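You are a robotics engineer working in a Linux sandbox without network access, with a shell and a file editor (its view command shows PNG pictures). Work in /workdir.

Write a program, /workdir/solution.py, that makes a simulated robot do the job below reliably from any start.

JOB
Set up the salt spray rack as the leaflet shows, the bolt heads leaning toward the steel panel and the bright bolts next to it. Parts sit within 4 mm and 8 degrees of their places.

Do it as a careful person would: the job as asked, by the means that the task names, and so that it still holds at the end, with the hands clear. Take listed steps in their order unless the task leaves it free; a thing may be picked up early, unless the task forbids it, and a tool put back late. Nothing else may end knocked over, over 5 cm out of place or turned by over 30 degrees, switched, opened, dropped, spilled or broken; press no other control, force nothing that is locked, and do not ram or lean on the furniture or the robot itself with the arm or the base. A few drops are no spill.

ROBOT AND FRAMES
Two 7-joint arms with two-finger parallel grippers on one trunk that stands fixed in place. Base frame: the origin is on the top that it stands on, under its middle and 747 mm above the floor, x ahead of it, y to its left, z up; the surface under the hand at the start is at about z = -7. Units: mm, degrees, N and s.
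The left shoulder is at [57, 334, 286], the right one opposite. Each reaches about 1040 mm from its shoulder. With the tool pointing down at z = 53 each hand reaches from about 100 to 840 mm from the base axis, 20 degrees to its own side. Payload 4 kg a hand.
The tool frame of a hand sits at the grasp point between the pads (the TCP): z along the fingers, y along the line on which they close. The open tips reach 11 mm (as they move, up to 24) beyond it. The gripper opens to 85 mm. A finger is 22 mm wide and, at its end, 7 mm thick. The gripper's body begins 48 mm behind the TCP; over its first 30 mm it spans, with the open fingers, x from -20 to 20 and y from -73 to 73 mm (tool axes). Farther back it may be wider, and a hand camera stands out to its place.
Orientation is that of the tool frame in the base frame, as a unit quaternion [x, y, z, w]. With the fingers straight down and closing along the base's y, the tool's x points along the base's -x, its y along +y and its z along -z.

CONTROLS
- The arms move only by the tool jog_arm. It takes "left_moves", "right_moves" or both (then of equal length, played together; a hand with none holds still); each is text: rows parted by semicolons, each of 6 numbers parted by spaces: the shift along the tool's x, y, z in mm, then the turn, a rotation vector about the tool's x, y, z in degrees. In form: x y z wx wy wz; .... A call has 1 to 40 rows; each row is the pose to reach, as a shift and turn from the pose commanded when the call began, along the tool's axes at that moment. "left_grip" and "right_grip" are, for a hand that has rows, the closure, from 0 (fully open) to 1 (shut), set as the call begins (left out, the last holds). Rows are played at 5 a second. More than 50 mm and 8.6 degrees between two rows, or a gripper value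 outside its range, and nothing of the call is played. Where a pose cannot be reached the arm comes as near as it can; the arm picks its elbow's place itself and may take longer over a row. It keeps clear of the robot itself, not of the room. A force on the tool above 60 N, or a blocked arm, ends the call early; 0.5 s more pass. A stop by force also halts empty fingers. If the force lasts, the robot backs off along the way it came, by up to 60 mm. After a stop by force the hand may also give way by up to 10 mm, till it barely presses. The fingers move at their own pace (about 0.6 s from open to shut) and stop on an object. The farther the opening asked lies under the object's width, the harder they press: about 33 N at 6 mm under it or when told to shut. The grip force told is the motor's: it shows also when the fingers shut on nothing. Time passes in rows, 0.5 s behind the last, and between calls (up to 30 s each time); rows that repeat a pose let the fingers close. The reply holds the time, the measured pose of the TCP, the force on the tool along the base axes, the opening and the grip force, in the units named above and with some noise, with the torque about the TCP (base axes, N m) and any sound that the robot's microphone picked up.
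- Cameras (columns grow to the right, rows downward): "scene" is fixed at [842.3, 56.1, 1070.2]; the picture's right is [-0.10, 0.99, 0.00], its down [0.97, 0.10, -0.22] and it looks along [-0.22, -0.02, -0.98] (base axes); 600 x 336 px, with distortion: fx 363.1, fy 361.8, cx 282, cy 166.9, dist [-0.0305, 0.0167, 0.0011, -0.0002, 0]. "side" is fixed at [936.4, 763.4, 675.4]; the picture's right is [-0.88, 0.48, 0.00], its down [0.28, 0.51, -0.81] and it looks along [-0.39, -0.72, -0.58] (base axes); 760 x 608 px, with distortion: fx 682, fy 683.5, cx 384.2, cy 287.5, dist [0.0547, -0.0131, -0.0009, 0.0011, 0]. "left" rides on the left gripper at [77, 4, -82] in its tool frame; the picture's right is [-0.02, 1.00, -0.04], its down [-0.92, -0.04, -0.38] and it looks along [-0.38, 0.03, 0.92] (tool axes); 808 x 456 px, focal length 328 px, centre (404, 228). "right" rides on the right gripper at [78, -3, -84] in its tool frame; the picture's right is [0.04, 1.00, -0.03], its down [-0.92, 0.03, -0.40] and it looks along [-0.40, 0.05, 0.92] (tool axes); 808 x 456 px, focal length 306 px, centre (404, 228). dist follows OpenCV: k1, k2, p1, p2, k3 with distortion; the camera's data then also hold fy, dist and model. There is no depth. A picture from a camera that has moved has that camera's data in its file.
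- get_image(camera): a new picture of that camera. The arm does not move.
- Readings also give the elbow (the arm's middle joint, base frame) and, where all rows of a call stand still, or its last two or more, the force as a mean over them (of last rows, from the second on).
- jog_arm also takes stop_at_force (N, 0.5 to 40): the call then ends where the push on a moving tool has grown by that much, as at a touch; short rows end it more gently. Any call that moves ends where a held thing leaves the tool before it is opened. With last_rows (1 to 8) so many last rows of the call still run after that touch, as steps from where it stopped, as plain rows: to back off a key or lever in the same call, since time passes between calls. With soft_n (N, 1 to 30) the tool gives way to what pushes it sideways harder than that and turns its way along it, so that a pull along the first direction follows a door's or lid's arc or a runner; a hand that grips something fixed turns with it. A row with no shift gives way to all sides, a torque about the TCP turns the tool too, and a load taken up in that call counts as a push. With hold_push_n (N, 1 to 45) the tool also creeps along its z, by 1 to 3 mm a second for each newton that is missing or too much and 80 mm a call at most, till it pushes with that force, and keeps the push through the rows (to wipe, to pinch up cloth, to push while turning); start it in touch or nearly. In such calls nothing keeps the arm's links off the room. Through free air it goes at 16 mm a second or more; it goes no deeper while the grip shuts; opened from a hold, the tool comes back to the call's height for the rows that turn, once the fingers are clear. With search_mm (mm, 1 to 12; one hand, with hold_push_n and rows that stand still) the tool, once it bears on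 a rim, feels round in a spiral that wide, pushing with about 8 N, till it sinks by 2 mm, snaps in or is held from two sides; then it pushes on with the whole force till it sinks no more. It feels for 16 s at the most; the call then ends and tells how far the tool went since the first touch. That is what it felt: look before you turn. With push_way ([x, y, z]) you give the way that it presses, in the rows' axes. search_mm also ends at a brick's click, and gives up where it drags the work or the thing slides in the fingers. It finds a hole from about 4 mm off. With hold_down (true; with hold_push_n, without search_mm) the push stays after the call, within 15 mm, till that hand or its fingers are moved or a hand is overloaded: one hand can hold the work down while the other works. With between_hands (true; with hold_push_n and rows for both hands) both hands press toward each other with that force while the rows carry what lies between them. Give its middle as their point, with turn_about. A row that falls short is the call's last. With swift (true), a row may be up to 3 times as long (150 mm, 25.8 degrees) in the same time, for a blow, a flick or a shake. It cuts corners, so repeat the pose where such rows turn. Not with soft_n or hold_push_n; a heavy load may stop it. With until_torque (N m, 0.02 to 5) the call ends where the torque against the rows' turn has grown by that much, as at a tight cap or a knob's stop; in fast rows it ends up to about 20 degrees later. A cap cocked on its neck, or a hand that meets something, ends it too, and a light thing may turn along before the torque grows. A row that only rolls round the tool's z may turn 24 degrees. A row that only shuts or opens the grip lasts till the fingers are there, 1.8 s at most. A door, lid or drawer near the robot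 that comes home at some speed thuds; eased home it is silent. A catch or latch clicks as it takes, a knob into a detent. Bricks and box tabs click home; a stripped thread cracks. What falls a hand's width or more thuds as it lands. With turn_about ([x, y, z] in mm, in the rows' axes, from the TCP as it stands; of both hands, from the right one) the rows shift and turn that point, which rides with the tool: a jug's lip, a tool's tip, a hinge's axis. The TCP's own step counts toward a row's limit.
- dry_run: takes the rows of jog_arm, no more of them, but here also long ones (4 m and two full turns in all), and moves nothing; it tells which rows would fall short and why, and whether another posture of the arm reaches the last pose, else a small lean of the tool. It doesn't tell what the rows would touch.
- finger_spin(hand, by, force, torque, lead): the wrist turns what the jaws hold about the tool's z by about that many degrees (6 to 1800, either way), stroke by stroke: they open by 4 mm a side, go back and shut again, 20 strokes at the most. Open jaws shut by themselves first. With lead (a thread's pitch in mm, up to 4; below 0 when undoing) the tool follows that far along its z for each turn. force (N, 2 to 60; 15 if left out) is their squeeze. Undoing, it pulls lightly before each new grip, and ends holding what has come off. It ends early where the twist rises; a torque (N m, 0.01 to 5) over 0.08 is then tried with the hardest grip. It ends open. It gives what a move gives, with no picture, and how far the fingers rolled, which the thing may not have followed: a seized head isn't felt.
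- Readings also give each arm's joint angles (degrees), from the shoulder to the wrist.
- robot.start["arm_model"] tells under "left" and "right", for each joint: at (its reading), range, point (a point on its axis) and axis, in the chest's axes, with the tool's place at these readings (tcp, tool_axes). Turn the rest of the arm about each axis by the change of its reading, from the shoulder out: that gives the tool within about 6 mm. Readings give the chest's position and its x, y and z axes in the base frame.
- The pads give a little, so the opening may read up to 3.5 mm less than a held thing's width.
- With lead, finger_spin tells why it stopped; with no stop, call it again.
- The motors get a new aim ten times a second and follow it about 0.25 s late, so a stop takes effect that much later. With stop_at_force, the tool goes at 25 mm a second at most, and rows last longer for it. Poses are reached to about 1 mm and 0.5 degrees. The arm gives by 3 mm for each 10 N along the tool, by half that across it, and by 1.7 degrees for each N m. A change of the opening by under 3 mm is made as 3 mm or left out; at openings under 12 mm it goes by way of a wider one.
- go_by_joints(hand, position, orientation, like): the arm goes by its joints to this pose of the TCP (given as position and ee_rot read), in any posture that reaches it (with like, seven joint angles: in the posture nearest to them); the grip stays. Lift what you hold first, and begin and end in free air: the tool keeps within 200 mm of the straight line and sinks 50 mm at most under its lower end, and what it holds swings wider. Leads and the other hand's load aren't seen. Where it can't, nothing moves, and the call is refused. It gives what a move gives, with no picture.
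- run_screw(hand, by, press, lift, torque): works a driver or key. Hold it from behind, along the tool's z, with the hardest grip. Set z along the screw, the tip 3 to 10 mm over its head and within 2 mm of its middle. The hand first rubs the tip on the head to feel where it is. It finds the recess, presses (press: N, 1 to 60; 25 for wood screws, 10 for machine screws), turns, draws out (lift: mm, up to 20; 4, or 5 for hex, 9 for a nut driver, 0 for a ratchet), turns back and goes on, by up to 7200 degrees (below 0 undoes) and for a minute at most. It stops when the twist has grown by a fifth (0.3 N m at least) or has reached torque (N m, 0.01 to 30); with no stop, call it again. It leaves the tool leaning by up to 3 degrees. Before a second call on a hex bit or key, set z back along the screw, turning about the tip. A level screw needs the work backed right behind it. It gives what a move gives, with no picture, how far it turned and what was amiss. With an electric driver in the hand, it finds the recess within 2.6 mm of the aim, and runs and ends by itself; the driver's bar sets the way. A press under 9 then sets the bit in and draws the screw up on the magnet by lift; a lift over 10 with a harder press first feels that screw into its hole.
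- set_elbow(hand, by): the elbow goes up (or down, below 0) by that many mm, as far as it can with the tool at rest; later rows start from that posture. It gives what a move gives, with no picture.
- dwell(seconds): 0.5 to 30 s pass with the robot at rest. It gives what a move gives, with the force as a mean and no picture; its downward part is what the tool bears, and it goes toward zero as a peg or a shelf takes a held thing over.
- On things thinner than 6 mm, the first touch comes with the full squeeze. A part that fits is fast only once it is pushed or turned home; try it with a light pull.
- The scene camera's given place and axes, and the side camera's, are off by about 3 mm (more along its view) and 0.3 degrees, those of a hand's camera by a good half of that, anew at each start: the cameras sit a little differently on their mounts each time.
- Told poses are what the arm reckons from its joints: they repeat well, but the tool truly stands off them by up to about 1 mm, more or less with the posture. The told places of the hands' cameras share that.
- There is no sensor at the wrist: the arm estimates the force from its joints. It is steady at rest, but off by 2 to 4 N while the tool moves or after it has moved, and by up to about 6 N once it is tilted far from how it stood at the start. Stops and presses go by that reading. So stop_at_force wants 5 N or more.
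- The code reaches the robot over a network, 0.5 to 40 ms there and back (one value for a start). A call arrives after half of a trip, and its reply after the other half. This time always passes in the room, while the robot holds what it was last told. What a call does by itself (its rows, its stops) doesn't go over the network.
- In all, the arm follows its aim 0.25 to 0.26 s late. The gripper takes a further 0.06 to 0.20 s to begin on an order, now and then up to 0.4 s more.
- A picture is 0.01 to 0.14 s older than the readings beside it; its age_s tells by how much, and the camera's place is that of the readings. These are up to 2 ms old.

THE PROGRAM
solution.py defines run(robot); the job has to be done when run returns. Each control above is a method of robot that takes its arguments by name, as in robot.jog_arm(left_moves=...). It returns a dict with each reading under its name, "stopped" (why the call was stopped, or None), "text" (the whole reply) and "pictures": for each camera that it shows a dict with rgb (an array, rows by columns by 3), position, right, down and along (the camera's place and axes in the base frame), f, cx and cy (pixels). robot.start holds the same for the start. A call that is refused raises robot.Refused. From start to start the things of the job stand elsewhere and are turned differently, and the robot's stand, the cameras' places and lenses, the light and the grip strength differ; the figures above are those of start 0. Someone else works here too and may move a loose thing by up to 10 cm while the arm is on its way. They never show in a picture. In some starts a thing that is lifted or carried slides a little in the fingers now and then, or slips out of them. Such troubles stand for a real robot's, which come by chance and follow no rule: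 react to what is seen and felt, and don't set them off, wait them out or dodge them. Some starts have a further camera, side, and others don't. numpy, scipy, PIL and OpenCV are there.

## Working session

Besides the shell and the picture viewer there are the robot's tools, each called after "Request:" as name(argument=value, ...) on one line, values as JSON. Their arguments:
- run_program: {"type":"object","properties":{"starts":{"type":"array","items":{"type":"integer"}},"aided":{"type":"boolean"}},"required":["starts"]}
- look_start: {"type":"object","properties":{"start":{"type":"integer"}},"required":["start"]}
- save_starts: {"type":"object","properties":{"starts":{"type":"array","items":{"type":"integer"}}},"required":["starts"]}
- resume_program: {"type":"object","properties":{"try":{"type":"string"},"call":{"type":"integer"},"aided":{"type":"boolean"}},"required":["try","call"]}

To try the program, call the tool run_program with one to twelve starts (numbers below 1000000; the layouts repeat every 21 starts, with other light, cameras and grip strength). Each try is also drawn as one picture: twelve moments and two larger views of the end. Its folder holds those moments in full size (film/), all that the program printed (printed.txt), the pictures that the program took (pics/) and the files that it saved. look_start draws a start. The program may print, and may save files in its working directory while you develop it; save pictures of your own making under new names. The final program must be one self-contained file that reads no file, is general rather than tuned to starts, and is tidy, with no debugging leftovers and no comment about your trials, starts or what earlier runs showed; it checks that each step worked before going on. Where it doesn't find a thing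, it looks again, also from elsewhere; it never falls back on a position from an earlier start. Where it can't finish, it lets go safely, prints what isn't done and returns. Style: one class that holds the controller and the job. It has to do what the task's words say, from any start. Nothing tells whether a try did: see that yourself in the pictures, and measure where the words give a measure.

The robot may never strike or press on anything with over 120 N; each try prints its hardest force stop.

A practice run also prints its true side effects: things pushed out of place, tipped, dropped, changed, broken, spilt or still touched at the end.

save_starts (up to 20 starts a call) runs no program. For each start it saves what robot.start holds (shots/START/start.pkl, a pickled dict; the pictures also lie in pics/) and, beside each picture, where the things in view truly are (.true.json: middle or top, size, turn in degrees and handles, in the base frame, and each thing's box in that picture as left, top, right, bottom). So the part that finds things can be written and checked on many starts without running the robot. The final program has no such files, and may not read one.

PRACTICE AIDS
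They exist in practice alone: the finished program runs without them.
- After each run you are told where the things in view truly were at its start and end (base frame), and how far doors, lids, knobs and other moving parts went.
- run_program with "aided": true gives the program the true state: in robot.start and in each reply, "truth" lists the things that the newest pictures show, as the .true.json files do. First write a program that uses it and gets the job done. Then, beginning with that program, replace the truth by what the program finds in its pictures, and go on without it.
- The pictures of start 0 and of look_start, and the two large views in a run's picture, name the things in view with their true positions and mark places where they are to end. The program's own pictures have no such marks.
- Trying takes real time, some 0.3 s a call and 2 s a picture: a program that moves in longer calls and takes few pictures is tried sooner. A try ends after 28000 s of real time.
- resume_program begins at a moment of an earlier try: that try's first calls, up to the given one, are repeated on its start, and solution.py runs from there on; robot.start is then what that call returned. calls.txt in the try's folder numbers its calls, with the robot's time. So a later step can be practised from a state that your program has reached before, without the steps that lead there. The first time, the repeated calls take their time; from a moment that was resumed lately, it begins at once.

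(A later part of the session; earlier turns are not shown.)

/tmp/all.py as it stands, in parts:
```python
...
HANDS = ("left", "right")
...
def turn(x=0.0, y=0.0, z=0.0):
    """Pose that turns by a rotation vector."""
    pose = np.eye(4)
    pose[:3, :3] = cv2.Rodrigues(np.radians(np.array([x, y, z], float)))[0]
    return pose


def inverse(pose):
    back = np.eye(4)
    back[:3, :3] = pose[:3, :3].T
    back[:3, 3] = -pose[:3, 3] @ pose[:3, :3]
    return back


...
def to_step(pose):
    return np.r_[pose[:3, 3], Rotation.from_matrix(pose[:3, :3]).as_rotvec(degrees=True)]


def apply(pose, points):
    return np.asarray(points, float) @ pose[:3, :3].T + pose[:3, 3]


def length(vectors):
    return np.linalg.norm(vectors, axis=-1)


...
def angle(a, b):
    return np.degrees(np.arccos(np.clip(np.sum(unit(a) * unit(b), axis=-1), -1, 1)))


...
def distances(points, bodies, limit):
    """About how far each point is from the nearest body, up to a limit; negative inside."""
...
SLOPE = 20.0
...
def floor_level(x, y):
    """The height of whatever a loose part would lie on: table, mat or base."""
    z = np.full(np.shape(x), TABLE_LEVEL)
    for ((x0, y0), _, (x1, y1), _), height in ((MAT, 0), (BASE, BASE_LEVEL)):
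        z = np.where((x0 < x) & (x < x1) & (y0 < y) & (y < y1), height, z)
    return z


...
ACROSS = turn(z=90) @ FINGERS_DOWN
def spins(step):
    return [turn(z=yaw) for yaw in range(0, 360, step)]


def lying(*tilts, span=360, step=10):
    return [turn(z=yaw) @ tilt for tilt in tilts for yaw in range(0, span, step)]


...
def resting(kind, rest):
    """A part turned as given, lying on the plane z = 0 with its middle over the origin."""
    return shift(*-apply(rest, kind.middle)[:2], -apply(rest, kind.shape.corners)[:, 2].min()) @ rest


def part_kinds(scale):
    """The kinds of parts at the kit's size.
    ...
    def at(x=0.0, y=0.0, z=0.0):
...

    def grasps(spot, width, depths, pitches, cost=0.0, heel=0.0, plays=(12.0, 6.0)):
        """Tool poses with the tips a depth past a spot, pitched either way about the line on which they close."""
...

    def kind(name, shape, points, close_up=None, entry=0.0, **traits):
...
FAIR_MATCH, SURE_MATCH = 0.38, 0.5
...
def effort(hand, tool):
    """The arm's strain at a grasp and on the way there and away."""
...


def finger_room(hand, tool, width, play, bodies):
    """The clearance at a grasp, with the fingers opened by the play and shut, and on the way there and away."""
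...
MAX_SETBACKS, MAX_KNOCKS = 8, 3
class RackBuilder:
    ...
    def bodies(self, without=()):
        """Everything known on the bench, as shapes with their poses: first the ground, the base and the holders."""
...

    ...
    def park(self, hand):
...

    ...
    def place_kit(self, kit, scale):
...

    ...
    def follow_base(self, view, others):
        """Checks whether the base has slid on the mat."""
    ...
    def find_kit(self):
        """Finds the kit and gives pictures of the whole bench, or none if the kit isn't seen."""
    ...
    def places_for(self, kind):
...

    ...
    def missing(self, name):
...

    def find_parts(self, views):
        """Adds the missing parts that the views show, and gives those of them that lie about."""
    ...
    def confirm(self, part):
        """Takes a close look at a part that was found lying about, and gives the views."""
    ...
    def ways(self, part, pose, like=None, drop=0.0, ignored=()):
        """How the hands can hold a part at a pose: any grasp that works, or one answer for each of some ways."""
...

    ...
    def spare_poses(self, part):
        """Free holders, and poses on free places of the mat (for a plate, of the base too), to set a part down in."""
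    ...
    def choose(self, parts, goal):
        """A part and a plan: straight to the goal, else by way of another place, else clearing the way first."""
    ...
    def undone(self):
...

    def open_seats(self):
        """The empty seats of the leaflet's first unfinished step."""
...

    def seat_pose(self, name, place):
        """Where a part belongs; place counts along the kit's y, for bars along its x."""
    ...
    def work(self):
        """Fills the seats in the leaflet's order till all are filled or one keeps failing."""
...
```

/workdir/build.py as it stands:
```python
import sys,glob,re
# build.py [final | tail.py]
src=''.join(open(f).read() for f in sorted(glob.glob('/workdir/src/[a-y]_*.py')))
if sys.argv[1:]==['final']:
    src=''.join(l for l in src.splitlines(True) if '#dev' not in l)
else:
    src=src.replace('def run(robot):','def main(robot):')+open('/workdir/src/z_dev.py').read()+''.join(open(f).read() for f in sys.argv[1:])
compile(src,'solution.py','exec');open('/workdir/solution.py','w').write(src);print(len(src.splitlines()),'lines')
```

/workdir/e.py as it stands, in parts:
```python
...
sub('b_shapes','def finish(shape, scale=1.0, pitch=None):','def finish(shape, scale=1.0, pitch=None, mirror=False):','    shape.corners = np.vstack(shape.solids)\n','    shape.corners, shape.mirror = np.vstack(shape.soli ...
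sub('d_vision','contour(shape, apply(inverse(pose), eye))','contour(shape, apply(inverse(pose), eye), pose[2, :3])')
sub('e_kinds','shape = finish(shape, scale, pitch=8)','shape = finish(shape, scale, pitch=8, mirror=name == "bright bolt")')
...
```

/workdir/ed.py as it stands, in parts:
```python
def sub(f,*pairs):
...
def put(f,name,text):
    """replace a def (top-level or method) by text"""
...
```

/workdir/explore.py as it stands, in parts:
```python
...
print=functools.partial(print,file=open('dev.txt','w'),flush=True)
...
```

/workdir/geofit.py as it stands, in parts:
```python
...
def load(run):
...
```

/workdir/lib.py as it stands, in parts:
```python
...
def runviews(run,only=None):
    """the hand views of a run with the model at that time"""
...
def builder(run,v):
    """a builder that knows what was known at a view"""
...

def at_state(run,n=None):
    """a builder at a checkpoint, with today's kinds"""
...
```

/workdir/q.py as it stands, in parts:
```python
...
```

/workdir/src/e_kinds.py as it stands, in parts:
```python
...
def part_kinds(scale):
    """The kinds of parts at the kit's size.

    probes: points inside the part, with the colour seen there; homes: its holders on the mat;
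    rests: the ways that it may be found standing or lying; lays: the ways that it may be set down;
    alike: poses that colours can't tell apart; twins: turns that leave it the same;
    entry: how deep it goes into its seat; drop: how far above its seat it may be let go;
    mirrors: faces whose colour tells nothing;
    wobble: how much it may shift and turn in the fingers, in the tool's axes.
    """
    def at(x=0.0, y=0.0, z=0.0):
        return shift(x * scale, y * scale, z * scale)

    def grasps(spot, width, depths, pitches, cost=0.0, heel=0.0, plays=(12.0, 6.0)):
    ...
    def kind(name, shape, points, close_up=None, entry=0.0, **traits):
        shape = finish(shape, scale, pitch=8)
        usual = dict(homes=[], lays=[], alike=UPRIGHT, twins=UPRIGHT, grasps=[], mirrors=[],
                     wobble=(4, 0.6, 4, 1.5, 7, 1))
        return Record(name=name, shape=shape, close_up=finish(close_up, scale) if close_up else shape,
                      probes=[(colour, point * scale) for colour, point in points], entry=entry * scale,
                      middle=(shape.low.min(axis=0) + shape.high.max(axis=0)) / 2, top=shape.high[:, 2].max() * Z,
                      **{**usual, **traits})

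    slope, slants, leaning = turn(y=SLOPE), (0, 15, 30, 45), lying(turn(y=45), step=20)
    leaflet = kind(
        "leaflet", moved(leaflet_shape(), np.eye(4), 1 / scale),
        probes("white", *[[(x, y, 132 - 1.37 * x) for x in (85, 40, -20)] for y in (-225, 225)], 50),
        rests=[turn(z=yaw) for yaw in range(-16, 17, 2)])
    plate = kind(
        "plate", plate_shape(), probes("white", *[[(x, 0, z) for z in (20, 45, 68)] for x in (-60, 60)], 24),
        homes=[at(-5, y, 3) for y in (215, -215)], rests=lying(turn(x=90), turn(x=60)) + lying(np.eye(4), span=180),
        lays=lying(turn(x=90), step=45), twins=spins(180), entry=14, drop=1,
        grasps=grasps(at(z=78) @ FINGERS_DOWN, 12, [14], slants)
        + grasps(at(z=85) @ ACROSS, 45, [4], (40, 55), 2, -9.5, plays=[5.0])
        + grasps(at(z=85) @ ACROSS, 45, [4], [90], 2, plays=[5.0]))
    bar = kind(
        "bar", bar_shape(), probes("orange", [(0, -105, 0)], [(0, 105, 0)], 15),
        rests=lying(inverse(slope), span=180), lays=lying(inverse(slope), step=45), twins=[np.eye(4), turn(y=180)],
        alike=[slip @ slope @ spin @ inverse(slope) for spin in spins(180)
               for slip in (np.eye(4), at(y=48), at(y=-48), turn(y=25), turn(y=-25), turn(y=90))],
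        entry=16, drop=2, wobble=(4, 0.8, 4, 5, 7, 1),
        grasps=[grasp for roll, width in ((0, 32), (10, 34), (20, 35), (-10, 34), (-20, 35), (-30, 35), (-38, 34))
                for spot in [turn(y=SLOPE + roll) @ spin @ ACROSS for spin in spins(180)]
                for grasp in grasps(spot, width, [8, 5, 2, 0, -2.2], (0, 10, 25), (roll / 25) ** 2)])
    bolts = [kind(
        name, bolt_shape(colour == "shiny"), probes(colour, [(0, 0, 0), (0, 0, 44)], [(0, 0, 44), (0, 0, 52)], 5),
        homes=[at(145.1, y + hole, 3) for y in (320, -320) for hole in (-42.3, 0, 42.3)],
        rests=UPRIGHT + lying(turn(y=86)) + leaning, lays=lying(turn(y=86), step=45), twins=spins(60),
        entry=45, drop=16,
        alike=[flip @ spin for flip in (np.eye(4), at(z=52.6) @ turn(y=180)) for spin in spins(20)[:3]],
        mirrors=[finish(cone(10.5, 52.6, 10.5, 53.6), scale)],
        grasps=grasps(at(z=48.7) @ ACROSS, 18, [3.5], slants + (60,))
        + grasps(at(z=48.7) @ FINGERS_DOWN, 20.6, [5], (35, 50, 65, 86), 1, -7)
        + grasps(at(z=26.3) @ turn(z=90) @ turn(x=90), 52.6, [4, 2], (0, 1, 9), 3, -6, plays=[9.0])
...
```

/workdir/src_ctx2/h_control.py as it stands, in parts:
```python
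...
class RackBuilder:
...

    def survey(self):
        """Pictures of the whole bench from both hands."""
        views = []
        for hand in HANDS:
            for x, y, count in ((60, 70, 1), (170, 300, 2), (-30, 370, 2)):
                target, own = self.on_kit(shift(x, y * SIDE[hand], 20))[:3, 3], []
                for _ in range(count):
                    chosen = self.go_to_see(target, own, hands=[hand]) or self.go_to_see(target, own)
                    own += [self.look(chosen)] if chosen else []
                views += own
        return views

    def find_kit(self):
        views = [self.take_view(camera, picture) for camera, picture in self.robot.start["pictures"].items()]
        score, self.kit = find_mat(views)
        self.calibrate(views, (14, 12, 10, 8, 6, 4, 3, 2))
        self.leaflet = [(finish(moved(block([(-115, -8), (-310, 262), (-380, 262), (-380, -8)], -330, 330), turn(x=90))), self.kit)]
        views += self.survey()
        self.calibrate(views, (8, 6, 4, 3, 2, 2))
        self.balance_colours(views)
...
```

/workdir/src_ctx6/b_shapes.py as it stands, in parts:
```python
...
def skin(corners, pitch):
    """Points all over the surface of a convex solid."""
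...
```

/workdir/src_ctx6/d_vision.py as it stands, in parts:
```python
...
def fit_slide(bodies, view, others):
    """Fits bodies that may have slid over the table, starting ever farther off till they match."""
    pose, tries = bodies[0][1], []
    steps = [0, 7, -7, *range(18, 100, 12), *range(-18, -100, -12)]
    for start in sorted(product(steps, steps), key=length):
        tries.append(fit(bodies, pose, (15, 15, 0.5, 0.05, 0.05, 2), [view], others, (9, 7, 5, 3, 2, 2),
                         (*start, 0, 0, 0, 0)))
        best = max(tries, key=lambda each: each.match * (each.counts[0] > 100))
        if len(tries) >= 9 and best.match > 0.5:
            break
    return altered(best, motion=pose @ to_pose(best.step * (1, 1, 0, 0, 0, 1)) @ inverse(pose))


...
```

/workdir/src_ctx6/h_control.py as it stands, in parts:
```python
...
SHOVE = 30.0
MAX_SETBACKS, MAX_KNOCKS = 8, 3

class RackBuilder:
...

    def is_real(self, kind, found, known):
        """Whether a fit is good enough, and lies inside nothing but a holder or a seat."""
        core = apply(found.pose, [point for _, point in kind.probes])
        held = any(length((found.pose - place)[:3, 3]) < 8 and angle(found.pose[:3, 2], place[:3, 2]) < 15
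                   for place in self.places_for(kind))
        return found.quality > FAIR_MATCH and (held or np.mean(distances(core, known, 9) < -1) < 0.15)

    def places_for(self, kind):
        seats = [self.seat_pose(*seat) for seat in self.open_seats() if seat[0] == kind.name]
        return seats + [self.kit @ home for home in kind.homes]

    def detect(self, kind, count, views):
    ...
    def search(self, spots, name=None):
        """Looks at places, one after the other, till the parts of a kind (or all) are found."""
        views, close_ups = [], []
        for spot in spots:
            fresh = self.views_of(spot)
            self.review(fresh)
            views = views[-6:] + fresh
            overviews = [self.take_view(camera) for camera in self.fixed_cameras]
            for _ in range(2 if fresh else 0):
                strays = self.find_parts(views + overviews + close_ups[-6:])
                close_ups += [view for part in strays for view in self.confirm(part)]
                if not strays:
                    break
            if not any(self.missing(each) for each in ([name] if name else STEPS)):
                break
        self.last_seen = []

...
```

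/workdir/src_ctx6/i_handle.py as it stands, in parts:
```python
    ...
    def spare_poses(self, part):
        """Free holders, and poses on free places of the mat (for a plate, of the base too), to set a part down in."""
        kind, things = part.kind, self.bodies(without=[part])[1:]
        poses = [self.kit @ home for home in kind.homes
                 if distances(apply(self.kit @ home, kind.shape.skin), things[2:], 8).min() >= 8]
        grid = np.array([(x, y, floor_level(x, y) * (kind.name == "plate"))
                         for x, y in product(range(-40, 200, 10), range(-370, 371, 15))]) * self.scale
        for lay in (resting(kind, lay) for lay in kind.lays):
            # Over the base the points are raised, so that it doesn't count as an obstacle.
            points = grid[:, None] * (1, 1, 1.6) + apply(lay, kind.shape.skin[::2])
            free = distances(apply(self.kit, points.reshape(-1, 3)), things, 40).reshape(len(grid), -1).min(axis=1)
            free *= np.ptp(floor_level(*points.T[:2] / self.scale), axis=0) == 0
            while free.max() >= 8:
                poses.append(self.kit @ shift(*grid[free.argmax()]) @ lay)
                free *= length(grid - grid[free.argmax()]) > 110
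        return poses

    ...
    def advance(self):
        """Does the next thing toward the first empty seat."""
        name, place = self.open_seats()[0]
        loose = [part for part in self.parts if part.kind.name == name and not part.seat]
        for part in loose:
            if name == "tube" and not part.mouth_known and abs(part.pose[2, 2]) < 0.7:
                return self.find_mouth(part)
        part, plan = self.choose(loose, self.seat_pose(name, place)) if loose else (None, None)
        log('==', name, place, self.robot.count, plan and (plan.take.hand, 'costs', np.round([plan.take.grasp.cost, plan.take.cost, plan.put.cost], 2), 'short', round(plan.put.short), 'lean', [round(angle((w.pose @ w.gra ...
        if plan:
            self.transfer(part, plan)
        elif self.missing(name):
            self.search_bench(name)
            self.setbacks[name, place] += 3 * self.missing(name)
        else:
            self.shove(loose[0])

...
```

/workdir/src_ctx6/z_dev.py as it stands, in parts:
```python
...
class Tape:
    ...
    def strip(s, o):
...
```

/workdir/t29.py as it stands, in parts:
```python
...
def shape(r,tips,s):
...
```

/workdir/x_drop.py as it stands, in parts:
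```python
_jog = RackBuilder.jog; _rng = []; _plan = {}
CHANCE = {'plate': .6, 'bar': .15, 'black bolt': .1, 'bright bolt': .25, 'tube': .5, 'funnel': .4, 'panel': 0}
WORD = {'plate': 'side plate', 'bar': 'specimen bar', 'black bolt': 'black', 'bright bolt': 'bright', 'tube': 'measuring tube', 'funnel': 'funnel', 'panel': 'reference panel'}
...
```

View /workdir/v/a.png

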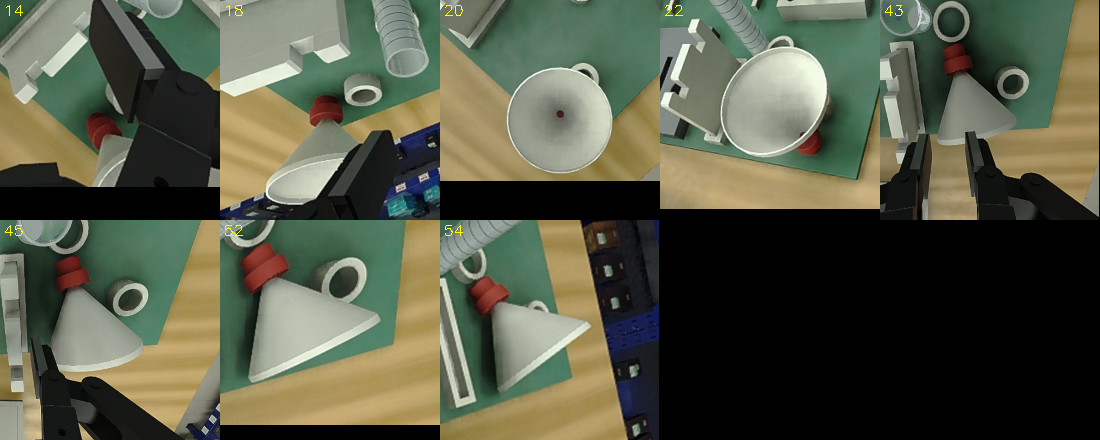

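```bash
cd /workdir && python3 - <<'E'
from ed import *
sub('d_vision','''    pose, tries = bodies[0][1], []
    steps = [0, 7, -7,''','''    def merit(found):
        return found.match * (found.counts[0] > 100) - 0.015 * min(length(found.step[:2]), 8)

    pose, tries = bodies[0][1], []
    steps = [0, 7, -7,''',
'best = max(tries, key=lambda each: each.match * (each.counts[0] > 100))','best = max(tries, key=merit)')
put('h_control','is_real','''
    def is_real(self, kind, found, known):
        """Whether a fit is good enough, lies inside nothing but a holder or a seat, and isn't the leaflet's print."""
        core = apply(found.pose, [point for _, point in kind.probes])
        held = any(length((found.pose - place)[:3, 3]) < 8 and angle(found.pose[:3, 2], place[:3, 2]) < 15
                   for place in self.places_for(kind))
        decoys = self.posts + [(part.kind.shape, part.pose) for part in self.parts if part.kind.name == "leaflet"]
        free = np.mean(distances(core, known, 9) < -1) < 0.2 and np.median(distances(core, decoys, 10)) >= 10
        return found.quality > FAIR_MATCH and (held or free)
''')
put('i_handle','build','''
    def survey(self):
        """Finds the kit and what lies on the bench; true if the kit is there."""
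        views = self.find_kit()
        if views:
            self.kinds, keep_out, self.keep_out = part_kinds(self.scale), self.keep_out, []
            self.find_parts(views)
            if self.missing("leaflet"):
                self.keep_out = keep_out
        return bool(views)

    def build(self):
        if self.survey():
            self.work()
        for hand in HANDS:
            self.park(hand)
        if self.undone():
            print("Not in the rack:", ", ".join(name for name, _ in self.undone()))
''')
sub('h_control','MAX_SETBACKS, MAX_KNOCKS = 8, 3','MAX_SETBACKS, MAX_KNOCKS = 12, 3',
'''                strays = self.find_parts(views + overviews + close_ups[-6:])
                close_ups += [view for part in strays for view in self.confirm(part)]''',
'''                strays = self.find_parts(views + overviews + close_ups)
                close_ups = (close_ups + [view for part in strays for view in self.confirm(part)])[-6:]''')
sub('i_handle','+= 3 * self.missing(name)','+= 5 * self.missing(name)')
sub('e_kinds','''        rests=lying(inverse(slope), span=180), lays=lying(inverse(slope), step=45), twins=[np.eye(4), turn(y=180)],
''','''        rests=lying(inverse(slope), span=180), twins=[np.eye(4), turn(y=180)],
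        lays=lying(inverse(slope), turn(y=42 - SLOPE), turn(y=-42 - SLOPE), step=45),
''','''(0, 10, 25), (roll / 25) ** 2)])''','''(0, 10, 25), (roll / 25) ** 2)]
        + [grasp for spin in spins(180)
           for grasp in grasps(turn(y=SLOPE + 90) @ spin @ ACROSS, 13.3, [-5, -8], (0, 10, 25), 3)])''')
E
cat > t45.py <<'E'
from lib import *
import lib
run='018_start54'
for n in at_state(run):
    if n<120: continue
    b=at_state(run,n);name,place=b.open_seats()[0];L=[p for p in b.parts if p.kind.name==name and not p.seat];t=time.time()
    part,plan=b.choose(L,b.seat_pose(name,place))
    print(n,to_step(inverse(b.kit)@L[0].pose).round(),plan and (plan.take.hand,round(plan.take.grasp.width),round(plan.cost,1),'short',round(plan.put.short),[round(angle((w.pose@w.grasp.tool)[:3,2],-Z)) for w in (plan.take,plan.put)]),round(time.time()-t),flush=True)
E
cat > t46.py <<'E'
from lib import *
import lib
for run in sys.argv[1:]:
  N=[int(m) for m in __import__('re').findall(r'base\?[^\n]*\n(?:[^\n]*(?:MOVED|kit\?)[^\n]*\n)* +look . (\d+)',open(f'runs/{run}/dev.txt').read())]
  for n in N:
    v=runviews(run,[n])[0];b=builder(run,v);b.base_on_kit=np.eye(4);b.place_kit(b.kit,b.scale);v.told=v.carrier
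    O=b.bodies()[3:]+([(b.kinds[v.load[0]].shape,v.load[1])] if v.load else [])
    lib.log=lambda*a:'MOVED' in a[0] and print(run,n,*a);b.follow_base(v,O)
  print(run,len(N))
E
(python3 t45.py > /tmp/a.txt 2>&1 & sleep 2; python3 t46.py 018_start62 018_start65 > /tmp/b.txt 2>&1; wait); cat /tmp/a.txt /tmp/b.txt
```

```text
122 [130. 105.  15.   0.  76.  -0.] None 23
137 [154. 102.  16.  -0. -92.  -0.] None 24
153 [153. 100.  16.   0.  88.  -0.] None 24
169 [129. 104.  14.   1.  72.  -1.] None 23
187 [154. 104.  16.  -1. -84.  -1.] None 24
202 [124. 101.  15.  -0.  73.   1.] None 23
218 [147. 104.  16.  -0.  88.   0.] None 24
235 [133. 105.  17.   2.  47.  -3.] ('left', 32, np.float64(3.7), 'short', 0, [37, 10]) 4
018_start62 78   BASE MOVED [ 2.31 -0.35  0.   -0.    0.   -0.01]
018_start62 21
018_start65 369   BASE MOVED [ 1.99 -0.06 -0.    0.    0.    0.01]
018_start65 7
```

```bash
cd /workdir && cat > t47.py <<'E'
from lib import *
import lib
b=at_state('018_start54',int(sys.argv[1]));part=[p for p in b.parts if p.kind.name=='bar' and not p.seat][0]
T=b.ways(part,part.pose);print(len(T),'takes',{(t.hand,round(t.grasp.width),t.play) for t in T})
S=b.spare_poses(part);print(len(S));B=b.bodies(without=[part])
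for p in S:
    R=[(round(finger_room(t.hand,x,t.grasp.width,6,B),1),round(effort(t.hand,x),1),round(angle(x[:3,2],-Z))) for t in T for tw in part.kind.twins for x in [p@tw@t.grasp.tool] if x[2,2]<-.2]
    print(to_step(inverse(b.kit)@p).round(),[tuple(map(float,r)) for r in sorted(R,reverse=True)[:1]+sorted([r for r in R if r[1]<9],reverse=True)[:1]])
E
python3 t47.py 122; python3 t34.py 018_start54 122 bar
```

```text
32 takes {('right', 12, 12.0), ('left', 12, 12.0)}
0
[130.49 105.47  15.36   0.12  76.22  -0.07] mid [130.49 105.47  15.36] base [448.94  59.21  13.78] low -0.14858685145622275
32 takes 0 direct
reachable [('8.0', '0.9', 'left', '365', '6', '494'), ('8.0', '0.9', 'left', '364', '6', '494'), ('8.0', '0.8', 'left', '363', '12', '438'), ('8.0', '0.8', 'left', '362', '12', '438')]
roomy [('6.8', 'inf', 'left', '359', '26', '356'), ('6.2', 'inf', 'left', '361', '26', '356'), ('5.7', 'inf', 'left', '358', '26', '357'), ('4.5', 'inf', 'left', '360', '26', '357')]
```

```bash
cd /workdir && grep -n -A22 '^def distances' src/b_shapes.py; python3 - <<'E'
from lib import *
b=at_state('018_start54',122);part=[p for p in b.parts if p.kind.name=='bar' and not p.seat][0];self=b
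kind, things = part.kind, self.bodies(without=[part])[1:]
grid = np.array([(x, y, 0) for x, y in product(range(-60, 201, 10), range(-385, 386, 5))]) * self.scale
print(b.scale,len(kind.shape.skin))
for yaw in range(0,180,15):
    lay=resting(kind,turn(z=yaw)@turn(y=35));t=time.time()
    points = grid[:, None] + apply(lay, kind.shape.skin[::2])
    free = distances(apply(self.kit, points.reshape(-1, 3)), things, 40).reshape(len(grid), -1).min(axis=1)
    free *= np.ptp(floor_level(*points.T[:2] / self.scale), axis=0) == 0
    print(yaw,free.max().round(1),(grid[free.argmax()]/b.scale).round(),(free>=8).sum(),round(time.time()-t,1))
E
```

```text
138:def distances(points, bodies, limit):
139-    """About how far each point is from the nearest body, up to a limit; negative inside."""
140-    nearest = np.full(len(points), float(limit))
141-    for shape, pose in bodies:
142-        local = apply(inverse(pose), points)
143-        close = np.all((shape.low - limit < local.max(axis=0)) & (shape.high + limit > local.min(axis=0)), axis=1)
144-        for k in np.flatnonzero(close):
145-            index = np.arange(len(local))
146-            for axis in (2, 1, 0):
147-                along = local[index, axis]
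148-                index = index[(along > shape.low[k, axis] - limit) & (along < shape.high[k, axis] + limit)]
149-            outside = (local[index] @ shape.planes[k][:, :3].T + shape.planes[k][:, 3]).max(axis=1)
150-            nearest[index] = np.minimum(nearest[index], outside)
151-    return nearest
152-
0.9235471887695144 298
0 11.3 [200. 310.   0.] 95 1.4
15 8.2 [ 180. -140.    0.] 2 1.4
30 2.6 [ 80. 325.   0.] 0 1.5
45 2.8 [  50. -310.    0.] 0 1.5
60 6.3 [  30. -300.    0.] 0 1.5
75 1.5 [  20. -300.    0.] 0 1.4
90 2.0 [  30. -250.    0.] 0 1.4
105 10.4 [ 20. 305.   0.] 3 1.4
120 14.5 [ 20. 305.   0.] 9 1.5
135 9.3 [ 30. 315.   0.] 1 1.5
150 6.2 [ 40. 325.   0.] 0 1.5
165 6.4 [150.  90.   0.] 0 1.4
```

```bash
cd /workdir && python3 - <<'E'
from ed import *
sub('e_kinds','''        lays=lying(inverse(slope), turn(y=42 - SLOPE), turn(y=-42 - SLOPE), step=45),
''','''        lays=lying(inverse(slope), span=180, step=15) + lying(toppling, step=15),
        perches=[at(165.1, y, z) @ spin @ tilt for y in (115, -115) for spin in spins(180)
                 for z, tilt in ((16.6, np.eye(4)), (19.3, toppling))],
''','''    slope, slants, leaning = turn(y=SLOPE), (0, 15, 30, 45), lying(turn(y=45), step=20)
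''','''    slope, toppling, slants, leaning = turn(y=SLOPE), turn(y=33), (0, 15, 30, 45), lying(turn(y=45), step=20)
''','usual = dict(homes=[], lays=[],','usual = dict(homes=[], lays=[], perches=[],',
'''lays: the ways that it may be set down;
''','''lays: the ways that it may be set down on the mat;
    perches: further places to set it down on;
''')
sub('i_handle','''for home in kind.homes
                 if''','''for home in kind.homes + kind.perches
                 if''','product(range(-40, 200, 10), range(-370, 371, 15))','product(range(-40, 201, 10), range(-370, 371, 10))')
E
python3 t45.py
```

```text
  STOPOVER bar [ 185.   37.   16.   -0. -147.    0.] False
122 [130. 105.  15.   0.  76.  -0.] ('left', 12, np.float64(6.0), 'short', 2, [6, 37]) 64
  STOPOVER bar [ 185.   37.   16.   -0. -147.    0.] False
137 [154. 102.  16.  -0. -92.  -0.] ('left', 12, np.float64(6.0), 'short', 2, [18, 37]) 70
  STOPOVER bar [ 185.   37.   16.   -0. -147.    0.] False
153 [153. 100.  16.   0.  88.  -0.] ('left', 12, np.float64(6.0), 'short', 2, [18, 37]) 72
  STOPOVER bar [ 185.   37.   16.   -0. -147.    0.] False
169 [129. 104.  14.   1.  72.  -1.] ('left', 12, np.float64(6.0), 'short', 2, [2, 37]) 64
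  STOPOVER bar [ 185.   37.   16.   -0. -147.    0.] False
187 [154. 104.  16.  -1. -84.  -1.] ('left', 12, np.float64(6.0), 'short', 2, [26, 37]) 64
  STOPOVER bar [ 185.   37.   16.   -0. -147.    0.] False
202 [124. 101.  15.  -0.  73.   1.] ('left', 12, np.float64(6.1), 'short', 2, [3, 37]) 62
  STOPOVER bar [ 185.   37.   16.   -0. -147.    0.] False
218 [147. 104.  16.  -0.  88.   0.] ('left', 12, np.float64(6.0), 'short', 2, [18, 37]) 68
235 [133. 105.  17.   2.  47.  -3.] ('left', 32, np.float64(3.7), 'short', 0, [37, 10]) 4
```

```bash
cd /workdir && cat resume.py; python3 resume.py 018_start54 122
```

```text
# resume.py RUN CALL [tails]: dev build that goes on from a checkpoint
import sys,glob,pickle,base64,zlib,subprocess
d=glob.glob(f'runs/{sys.argv[1]}*')[0];n=int(sys.argv[2]);S=pickle.load(open(f'{d}/state{n}.pkl','rb'));T=pickle.load(open(d+'/tape.pkl','rb'));st={}
for t in T[:n+1]: st.update(t[2] or {})
st={k:v for k,v in st.items() if k not in('pictures','truth')}
D={k:S[k] for k in ('aim','aim_checks','true_to_told','fixed_cameras','brackets','mounts','greys','kit','scale','keep_out','base_on_kit') if k in S};D['state']=st
D['parts']=[dict(kind=p.kind.name,pose=p.pose,seat=p.seat,mouth_known=p.mouth_known,failures=[]) for p in S['parts']]
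open('x_resume.py','w').write(f'''

def main(robot):
    import base64, zlib
    D = pickle.loads(zlib.decompress(base64.b64decode({base64.b64encode(zlib.compress(pickle.dumps(D)))!r})))
    robot.start = {{**D['state'], **robot.start}}
    b = RackBuilder(robot); vars(b).update(D); b.place_kit(b.kit, b.scale); b.kinds = part_kinds(b.scale)
    b.parts = [Record(**{{**p, 'kind': b.kinds[p['kind']]}}) for p in b.parts]
    go_on(b)
def go_on(b):
    b.work()
    for hand in HANDS: b.park(hand)
    print('undone', b.undone())
''')
subprocess.run(['python3','build.py','x_resume.py',*sys.argv[3:]])
1988 lines
```

Request:
resume_program(try="018_start54", call=122)

```text
start 54: the program ran to its end; ended at 938 s after 331 calls; force stops 0; side effects: none; picture: runs/019_start54/film.png
truly, at the start (base frame, mm): notched side plate middle [544.0, -260.0, 43.0], turned 130.0 degrees; sloping specimen bar middle [649.0, -26.0, 0.0], turned 130.0 degrees; bright specimen bolt middle [700.0, -260.0, 23.0], turned 128.0 degrees; bright specimen bolt middle [328.0, 206.0, 26.0], turned -14.0 degrees; bright specimen bolt middle [714.0, -185.0, 23.0], turned -121.0 degrees; fog measuring tube middle [616.0, -177.0, 45.0], turned 137.0 degrees; fog funnel middle [656.0, -326.0, 48.0], turned -24.0 degrees; notched side plate middle [286.0, 42.0, 43.0], turned 130.0 degrees; sloping specimen bar middle [465.0, 74.0, 15.0], turned 130.0 degrees; black specimen bolt middle [354.0, 176.0, 26.0], turned 1.0 degrees; black specimen bolt middle [756.0, -324.0, 23.0], turned 125.0 degrees; black specimen bolt middle [253.0, 246.0, 23.0], turned 84.0 degrees; fog measuring tube middle [160.0, 288.0, 38.0], turned 159.0 degrees; fog funnel middle [160.0, 144.0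, 48.0], turned -104.0 degrees; steel reference panel middle [363.0, 96.0, 40.0], turned 130.0 degrees; salt spray kit board middle [467.0, -64.0, 7.0], turned 130.0 degrees
truly, at the end (base frame, mm): notched side plate middle [469.0, -166.0, 44.0], turned 130.0 degrees; sloping specimen bar middle [397.0, -124.0, 76.0], turned 130.0 degrees; bright specimen bolt middle [465.0, -124.0, 65.0], turned -50.0 degrees; bright specimen bolt middle [408.0, -56.0, 65.0], turned 74.0 degrees; bright specimen bolt middle [436.0, -91.0, 66.0], turned -52.0 degrees; fog measuring tube middle [342.0, -16.0, 49.0], turned 139.0 degrees; fog funnel middle [495.0, -196.0, 129.0], turned -11.0 degrees; notched side plate middle [367.0, -46.0, 44.0], turned 131.0 degrees; sloping specimen bar middle [439.0, -88.0, 76.0], turned 130.0 degrees; black specimen bolt middle [366.0, -92.0, 65.0], turned 72.0 degrees; black specimen bolt middle [423.0, -160.0, 65.0], turned -170.0 degrees; black specimen bolt middle [395.0, -126.0, 65.0], turned 130.0 degrees; fog measuring tube middle [495.0, -195.0, 49.0], turned 141.0 degrees; fog funnel middle [342.0, -16.0, 129.0], turned -162.0 degrees; steel reference panel middle [473.0, -59.0, 57.0], turned -50.0 degrees; salt spray rack leaflet middle [254.0, -270.0, 124.0], turned 130.0 degrees
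undone []
```

```bash
cd /workdir && python3 q.py 019; python3 - <<'E'
import glob,re,collections
C=collections.Counter();runs=0;per=[]
for f in sorted(glob.glob('runs/0*/dev.txt')):
    L=open(f).read().splitlines()
    if not any('SEATED' in l for l in L): continue
    runs+=1;k=[]
    for i,l in enumerate(L):
        if 'held thing left' in l and not any('DROPTEST' in x for x in L[max(i-5,0):i]):
            m=[x for x in L[i:i+4] if 'LOST' in x]
            n=m[0].split('[')[0][7:].strip() if m else '?';C[n]+=1;k.append(n)
    if k: per.append(f[5:-8]+':'+','.join(k))
print(runs,C);print(per)
E
sed -i "s/'panel': 0}/'panel': .3}/; s/'plate': .6, 'bar': .15/'plate': .4, 'bar': .4/" x_drop.py; python3 build.py x_drop.py
```

```text
019_start54 STOPOVER@0 |bar 1 slid NO@16 LOST@30 bar [185 277 16 ] |bar 1 STOP@50(stopped in row 9 (left ha) LOST@50 bar [201 277 35 ] |bar 1 |black 1 |black 0 |black -1 |bright 1 |bright 0 |bright -1 slid slid |panel 0 slid |tube 1 |tube -1 |funnel 1 STOP@276(stopped in row 14 (left h) LOST@276 funnel [-18 223 161 ] |funnel 1 |funnel -1 calls 331 real 1002.27
36 Counter({'black bolt': 6, 'bright bolt': 4, 'funnel': 3, 'bar': 3, 'plate': 2, 'tube': 1})
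['010_start21:plate', '010_start31:tube', '010_start34:black bolt', '011_start34:bright bolt', '015_start28:bright bolt', '015_start32:black bolt', '016_start51:black bolt,black bolt,funnel', '017_start11:black bolt', '017_start14:funnel', '018_start54:bar,bar', '018_start62:plate', '018_start65:black bolt,bright bolt', '018_start66:bright bolt', '019_start54:bar,funnel']
2005 lines
```

Request:
run_program(starts=[40,41,42,43,44,45], aided=true)

```text
start 40: the program ran to its end; ended at 719 s after 414 calls; force stops 0; side effects: none; picture: runs/020_start40/film.png
truly, at the start (base frame, mm): notched side plate middle [450.0, -105.0, 46.0], turned 97.0 degrees; sloping specimen bar middle [681.0, -58.0, 1.0], turned -86.0 degrees; bright specimen bolt middle [563.0, -243.0, 26.0], turned -31.0 degrees; bright specimen bolt middle [558.0, -197.0, 26.0], turned 110.0 degrees; bright specimen bolt middle [634.0, -128.0, 26.0], turned 33.0 degrees; fog measuring tube middle [537.0, -95.0, 49.0], turned -154.0 degrees; fog funnel middle [470.0, -234.0, 56.0], turned 30.0 degrees; notched side plate middle [402.0, 305.0, 46.0], turned 97.0 degrees; sloping specimen bar middle [576.0, 229.0, 17.0], turned -83.0 degrees; black specimen bolt middle [538.0, 382.0, 29.0], turned 112.0 degrees; black specimen bolt middle [615.0, 429.0, 19.0], turned -78.0 degrees; black specimen bolt middle [608.0, 505.0, 19.0], turned 62.0 degrees; fog measuring tube middle [456.0, 486.0, 49.0], turned 101.0 degrees; fog funnel middle [313.0, 474.0, 52.0], turned 29.0 degrees; steel reference panel middle [500.0, 307.0, 43.0], turned 97.0 degrees; spray rack base middle [449.0, 103.0, 21.0], turned 97.0 degrees
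truly, at the end (base frame, mm): notched side plate middle [441.0, 19.0, 47.0], turned 97.0 degrees; sloping specimen bar middle [460.0, 104.0, 81.0], turned 97.0 degrees; bright specimen bolt middle [462.0, 58.0, 70.0], turned -25.0 degrees; bright specimen bolt middle [457.0, 104.0, 70.0], turned 42.0 degrees; bright specimen bolt middle [451.0, 150.0, 70.0], turned 151.0 degrees; fog measuring tube middle [445.0, -21.0, 53.0], turned -133.0 degrees; fog funnel middle [445.0, -21.0, 137.0], turned 41.0 degrees; notched side plate middle [422.0, 182.0, 47.0], turned 97.0 degrees; sloping specimen bar middle [403.0, 97.0, 81.0], turned 97.0 degrees; black specimen bolt middle [395.0, 142.0, 70.0], turned 154.0 degrees; black specimen bolt middle [400.0, 97.0, 70.0], turned -25.0 degrees; black specimen bolt middle [405.0, 51.0, 70.0], turned 97.0 degrees; fog measuring tube middle [417.0, 221.0, 53.0], turned 86.0 degrees; fog funnel middle [417.0, 221.0, 137.0], turned -59.0 degrees; steel reference panel middle [506.0, 110.0, 61.0], turned -83.0 degrees; orange cloth middle [202.0, 647.0, 11.0], its own corners [[118.0, 556.0, 14.0], [153.0, 652.0, -3.0], [290.0, 689.0, -6.0], [177.0, 603.0, 35.0]], 23% lying open

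start 41: the program ran to its end; ended at 1104 s after 499 calls; force stops 0; side effects: none; picture: runs/020_start41/film.png
truly, at the start (base frame, mm): notched side plate middle [573.0, -191.0, 49.0], turned 133.0 degrees; sloping specimen bar middle [661.0, 56.0, 8.0], turned -21.0 degrees; bright specimen bolt middle [780.0, -194.0, 31.0], turned -44.0 degrees; bright specimen bolt middle [719.0, -67.0, 28.0], turned 118.0 degrees; bright specimen bolt middle [318.0, 293.0, 31.0], turned 28.0 degrees; fog measuring tube middle [650.0, -148.0, 52.0], turned -48.0 degrees; fog funnel middle [637.0, -321.0, 55.0], turned -31.0 degrees; notched side plate middle [282.0, 116.0, 49.0], turned 133.0 degrees; sloping specimen bar middle [471.0, 160.0, 19.0], turned 133.0 degrees; black specimen bolt middle [404.0, 320.0, 21.0], turned 134.0 degrees; black specimen bolt middle [751.0, -164.0, 31.0], turned -100.0 degrees; black specimen bolt middle [273.0, 378.0, 28.0], turned 52.0 degrees; fog measuring tube middle [334.0, 348.0, 52.0], turned 90.0 degrees; fog funnel middle [99.0, 219.0, 28.0], turned 87.0 degrees; steel reference panel middle [361.0, 177.0, 46.0], turned 133.0 degrees; salt spray rack leaflet middle [242.0, -206.0, 127.0], turned 128.0 degrees
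truly, at the end (base frame, mm): notched side plate middle [489.0, -95.0, 50.0], turned 133.0 degrees; sloping specimen bar middle [453.0, -14.0, 84.0], turned 134.0 degrees; bright specimen bolt middle [483.0, -51.0, 73.0], turned -47.0 degrees; bright specimen bolt middle [451.0, -17.0, 73.0], turned 133.0 degrees; bright specimen bolt middle [418.0, 18.0, 73.0], turned 12.0 degrees; fog measuring tube middle [650.0, -148.0, 52.0], turned -48.0 degrees; fog funnel middle [637.0, -321.0, 55.0], turned -31.0 degrees; notched side plate middle [373.0, 26.0, 50.0], turned 133.0 degrees; sloping specimen bar middle [410.0, -55.0, 84.0], turned 134.0 degrees; black specimen bolt middle [375.0, -23.0, 73.0], turned -169.0 degrees; black specimen bolt middle [407.0, -57.0, 73.0], turned -47.0 degrees; black specimen bolt middle [440.0, -91.0, 73.0], turned 9.0 degrees; fog measuring tube middle [334.0, 348.0, 52.0], turned 90.0 degrees; fog funnel middle [99.0, 219.0, 28.0], turned 87.0 degrees; steel reference panel middle [356.0, 137.0, 18.0], turned -8.0 degrees; salt spray rack leaflet middle [242.0, -206.0, 127.0], turned 128.0 degrees
Not in the rack: panel, tube, tube, funnel, funnel

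start 42: the program ran to its end; ended at 1306 s after 547 calls; force stops 0; side effects: none; picture: runs/020_start42/film.png
truly, at the start (base frame, mm): notched side plate middle [463.0, -125.0, 45.0], turned 88.0 degrees; sloping specimen bar middle [612.0, -42.0, 17.0], turned -88.0 degrees; bright specimen bolt middle [598.0, -266.0, 28.0], turned 88.0 degrees; bright specimen bolt middle [679.0, 358.0, 25.0], turned 25.0 degrees; bright specimen bolt middle [616.0, 330.0, 28.0], turned 157.0 degrees; fog measuring tube middle [555.0, -146.0, 47.0], turned -85.0 degrees; fog funnel middle [406.0, -262.0, 50.0], turned 164.0 degrees; notched side plate middle [475.0, 276.0, 45.0], turned 88.0 degrees; sloping specimen bar middle [630.0, 178.0, 17.0], turned 88.0 degrees; black specimen bolt middle [601.0, -187.0, 28.0], turned -80.0 degrees; black specimen bolt middle [580.0, -239.0, 25.0], turned -98.0 degrees; black specimen bolt middle [577.0, 439.0, 25.0], turned 133.0 degrees; fog measuring tube middle [474.0, 326.0, 47.0], turned -116.0 degrees; fog funnel middle [363.0, 392.0, 21.0], turned 118.0 degrees; steel reference panel middle [568.0, 264.0, 42.0], turned 88.0 degrees; spray rack base middle [491.0, 75.0, 20.0], turned 88.0 degrees
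truly, at the end (base frame, mm): notched side plate middle [471.0, -5.0, 46.0], turned 88.0 degrees; sloping specimen bar middle [445.0, 76.0, 78.0], turned 88.0 degrees; bright specimen bolt middle [498.0, 75.0, 68.0], turned 31.0 degrees; bright specimen bolt middle [497.0, 30.0, 68.0], turned -39.0 degrees; bright specimen bolt middle [499.0, 119.0, 68.0], turned -149.0 degrees; fog measuring tube middle [555.0, -146.0, 47.0], turned -85.0 degrees; fog funnel middle [406.0, -262.0, 50.0], turned 164.0 degrees; notched side plate middle [476.0, 154.0, 46.0], turned -92.0 degrees; sloping specimen bar middle [501.0, 75.0, 78.0], turned 88.0 degrees; black specimen bolt middle [444.0, 121.0, 68.0], turned -91.0 degrees; black specimen bolt middle [442.0, 77.0, 68.0], turned -34.0 degrees; black specimen bolt middle [441.0, 32.0, 68.0], turned -147.0 degrees; fog measuring tube middle [474.0, 326.0, 47.0], turned -116.0 degrees; fog funnel middle [363.0, 392.0, 21.0], turned 118.0 degrees; steel reference panel middle [517.0, 238.0, 2.0], turned 89.0 degrees; orange cloth middle [324.0, 649.0, 11.0], its own corners [[228.0, 572.0, 14.0], [277.0, 661.0, -3.0], [417.0, 678.0, -6.0], [293.0, 609.0, 35.0]], 23% lying open
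Not in the rack: panel, tube, tube, funnel, funnel

start 43: the program ran to its end; ended at 1188 s after 482 calls; force stops 0; side effects: none; picture: runs/020_start43/film.png
truly, at the start (base frame, mm): notched side plate middle [405.0, -150.0, 46.0], turned 92.0 degrees; sloping specimen bar middle [562.0, -51.0, 18.0], turned 92.0 degrees; bright specimen bolt middle [506.0, 343.0, 27.0], turned 62.0 degrees; bright specimen bolt middle [549.0, -245.0, 29.0], turned 49.0 degrees; bright specimen bolt middle [580.0, -177.0, 27.0], turned 28.0 degrees; fog measuring tube middle [477.0, -116.0, 49.0], turned 13.0 degrees; fog funnel middle [360.0, -322.0, 52.0], turned -127.0 degrees; notched side plate middle [393.0, 255.0, 46.0], turned 92.0 degrees; sloping specimen bar middle [556.0, 166.0, 18.0], turned 92.0 degrees; black specimen bolt middle [560.0, 378.0, 27.0], turned 169.0 degrees; black specimen bolt middle [550.0, -285.0, 29.0], turned -162.0 degrees; black specimen bolt middle [539.0, 490.0, 19.0], turned 142.0 degrees; fog measuring tube middle [483.0, 481.0, 41.0], turned 42.0 degrees; fog funnel middle [336.0, 441.0, 52.0], turned -153.0 degrees; steel reference panel middle [488.0, 249.0, 43.0], turned 92.0 degrees; spray rack base middle [421.0, 53.0, 21.0], turned 92.0 degrees
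truly, at the end (base frame, mm): notched side plate middle [406.0, -28.0, 47.0], turned 92.0 degrees; sloping specimen bar middle [375.0, 52.0, 80.0], turned 91.0 degrees; bright specimen bolt middle [427.0, 99.0, 69.0], turned 91.0 degrees; bright specimen bolt middle [429.0, 53.0, 69.0], turned 149.0 degrees; bright specimen bolt middle [430.0, 8.0, 69.0], turned -146.0 degrees; fog measuring tube middle [477.0, -116.0, 49.0], turned 13.0 degrees; fog funnel middle [360.0, -322.0, 52.0], turned -127.0 degrees; notched side plate middle [401.0, 133.0, 47.0], turned 92.0 degrees; sloping specimen bar middle [432.0, 54.0, 80.0], turned 92.0 degrees; black specimen bolt middle [371.0, 98.0, 69.0], turned -88.0 degrees; black specimen bolt middle [372.0, 52.0, 69.0], turned -88.0 degrees; black specimen bolt middle [373.0, 7.0, 69.0], turned 150.0 degrees; fog measuring tube middle [483.0, 481.0, 41.0], turned 42.0 degrees; fog funnel middle [336.0, 441.0, 52.0], turned -153.0 degrees; steel reference panel middle [539.0, 176.0, 2.0], turned 92.0 degrees; orange cloth middle [222.0, 617.0, 12.0], its own corners [[130.0, 534.0, 15.0], [173.0, 626.0, -3.0], [313.0, 652.0, -5.0], [193.0, 575.0, 36.0]], 23% lying open
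Not in the rack: panel, tube, tube, funnel, funnel

start 44: the program ran to its end; ended at 902 s after 315 calls; force stops 0; side effects: none; picture: runs/020_start44/film.png
truly, at the start (base frame, mm): notched side plate middle [574.0, -191.0, 51.0], turned 142.0 degrees; sloping specimen bar middle [600.0, -8.0, 23.0], turned 142.0 degrees; bright specimen bolt middle [246.0, 304.0, 32.0], turned 93.0 degrees; bright specimen bolt middle [739.0, -142.0, 34.0], turned -29.0 degrees; bright specimen bolt middle [699.0, -140.0, 32.0], turned -127.0 degrees; fog measuring tube middle [642.0, -135.0, 54.0], turned -26.0 degrees; fog funnel middle [615.0, -395.0, 27.0], turned -7.0 degrees; notched side plate middle [259.0, 59.0, 51.0], turned 142.0 degrees; sloping specimen bar middle [429.0, 117.0, 23.0], turned -42.0 degrees; black specimen bolt middle [300.0, 206.0, 34.0], turned 142.0 degrees; black specimen bolt middle [770.0, -138.0, 32.0], turned -93.0 degrees; black specimen bolt middle [178.0, 305.0, 24.0], turned -141.0 degrees; fog measuring tube middle [183.0, 228.0, 54.0], turned 94.0 degrees; fog funnel middle [112.0, 125.0, 57.0], turned 50.0 degrees; steel reference panel middle [325.0, 127.0, 48.0], turned 142.0 degrees; salt spray rack leaflet middle [263.0, -268.0, 132.0], turned 137.0 degrees
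truly, at the end (base frame, mm): notched side plate middle [491.0, -93.0, 52.0], turned 142.0 degrees; sloping specimen bar middle [411.0, -67.0, 85.0], turned 142.0 degrees; bright specimen bolt middle [246.0, 304.0, 32.0], turned 93.0 degrees; bright specimen bolt middle [739.0, -142.0, 34.0], turned -29.0 degrees; bright specimen bolt middle [699.0, -140.0, 32.0], turned -127.0 degrees; fog measuring tube middle [642.0, -135.0, 54.0], turned -26.0 degrees; fog funnel middle [615.0, -395.0, 27.0], turned -7.0 degrees; notched side plate middle [365.0, 4.0, 52.0], turned 143.0 degrees; sloping specimen bar middle [419.0, -92.0, 31.0], turned -112.0 degrees; black specimen bolt middle [300.0, 206.0, 34.0], turned 142.0 degrees; black specimen bolt middle [770.0, -138.0, 32.0], turned -93.0 degrees; black specimen bolt middle [178.0, 305.0, 24.0], turned -141.0 degrees; fog measuring tube middle [183.0, 228.0, 54.0], turned 94.0 degrees; fog funnel middle [112.0, 125.0, 57.0], turned 50.0 degrees; steel reference panel middle [325.0, 127.0, 48.0], turned 142.0 degrees; salt spray rack leaflet middle [263.0, -268.0, 132.0], turned 137.0 degrees
Not in the rack: bar, black bolt, black bolt, black bolt, bright bolt, bright bolt, bright bolt, panel, tube, tube, funnel, funnel

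start 45: the program ran to its end; ended at 1332 s after 500 calls; force stops 0; side effects: none; picture: runs/020_start45/film.png
truly, at the start (base frame, mm): notched side plate middle [456.0, -118.0, 48.0], turned 92.0 degrees; sloping specimen bar middle [628.0, -16.0, 20.0], turned -85.0 degrees; bright specimen bolt middle [582.0, -256.0, 29.0], turned -7.0 degrees; bright specimen bolt middle [607.0, 403.0, 29.0], turned 11.0 degrees; bright specimen bolt middle [569.0, -160.0, 29.0], turned -175.0 degrees; fog measuring tube middle [534.0, -173.0, 51.0], turned 78.0 degrees; fog funnel middle [415.0, -241.0, 54.0], turned -90.0 degrees; notched side plate middle [444.0, 292.0, 48.0], turned 92.0 degrees; sloping specimen bar middle [598.0, 208.0, 18.0], turned -79.0 degrees; black specimen bolt middle [585.0, 356.0, 32.0], turned -67.0 degrees; black specimen bolt middle [667.0, 388.0, 21.0], turned -129.0 degrees; black specimen bolt middle [602.0, -214.0, 32.0], turned 123.0 degrees; fog measuring tube middle [375.0, 464.0, 51.0], turned 168.0 degrees; fog funnel middle [441.0, 522.0, 47.0], turned -170.0 degrees; steel reference panel middle [541.0, 285.0, 46.0], turned 92.0 degrees; salt spray rack leaflet middle [198.0, 45.0, 129.0], turned 103.0 degrees
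truly, at the end (base frame, mm): notched side plate middle [458.0, 6.0, 49.0], turned 92.0 degrees; sloping specimen bar middle [484.0, 87.0, 83.0], turned 92.0 degrees; bright specimen bolt middle [481.0, 88.0, 72.0], turned -90.0 degrees; bright specimen bolt middle [497.0, 71.0, 28.0], turned -25.0 degrees; bright specimen bolt middle [479.0, 133.0, 72.0], turned -33.0 degrees; fog measuring tube middle [534.0, -173.0, 51.0], turned 78.0 degrees; fog funnel middle [415.0, -241.0, 54.0], turned -90.0 degrees; notched side plate middle [453.0, 167.0, 49.0], turned 92.0 degrees; sloping specimen bar middle [427.0, 86.0, 83.0], turned 92.0 degrees; black specimen bolt middle [422.0, 131.0, 72.0], turned 34.0 degrees; black specimen bolt middle [425.0, 40.0, 72.0], turned -31.0 degrees; black specimen bolt middle [424.0, 86.0, 72.0], turned 150.0 degrees; fog measuring tube middle [375.0, 464.0, 51.0], turned 168.0 degrees; fog funnel middle [441.0, 522.0, 47.0], turned -170.0 degrees; steel reference panel middle [541.0, 285.0, 46.0], turned 92.0 degrees; orange cloth middle [274.0, 651.0, 13.0], its own corners [[182.0, 568.0, 16.0], [226.0, 660.0, -1.0], [365.0, 685.0, -3.0], [245.0, 609.0, 38.0]], 23% lying open
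Not in the rack: bright bolt, panel, tube, tube, funnel, funnel
```

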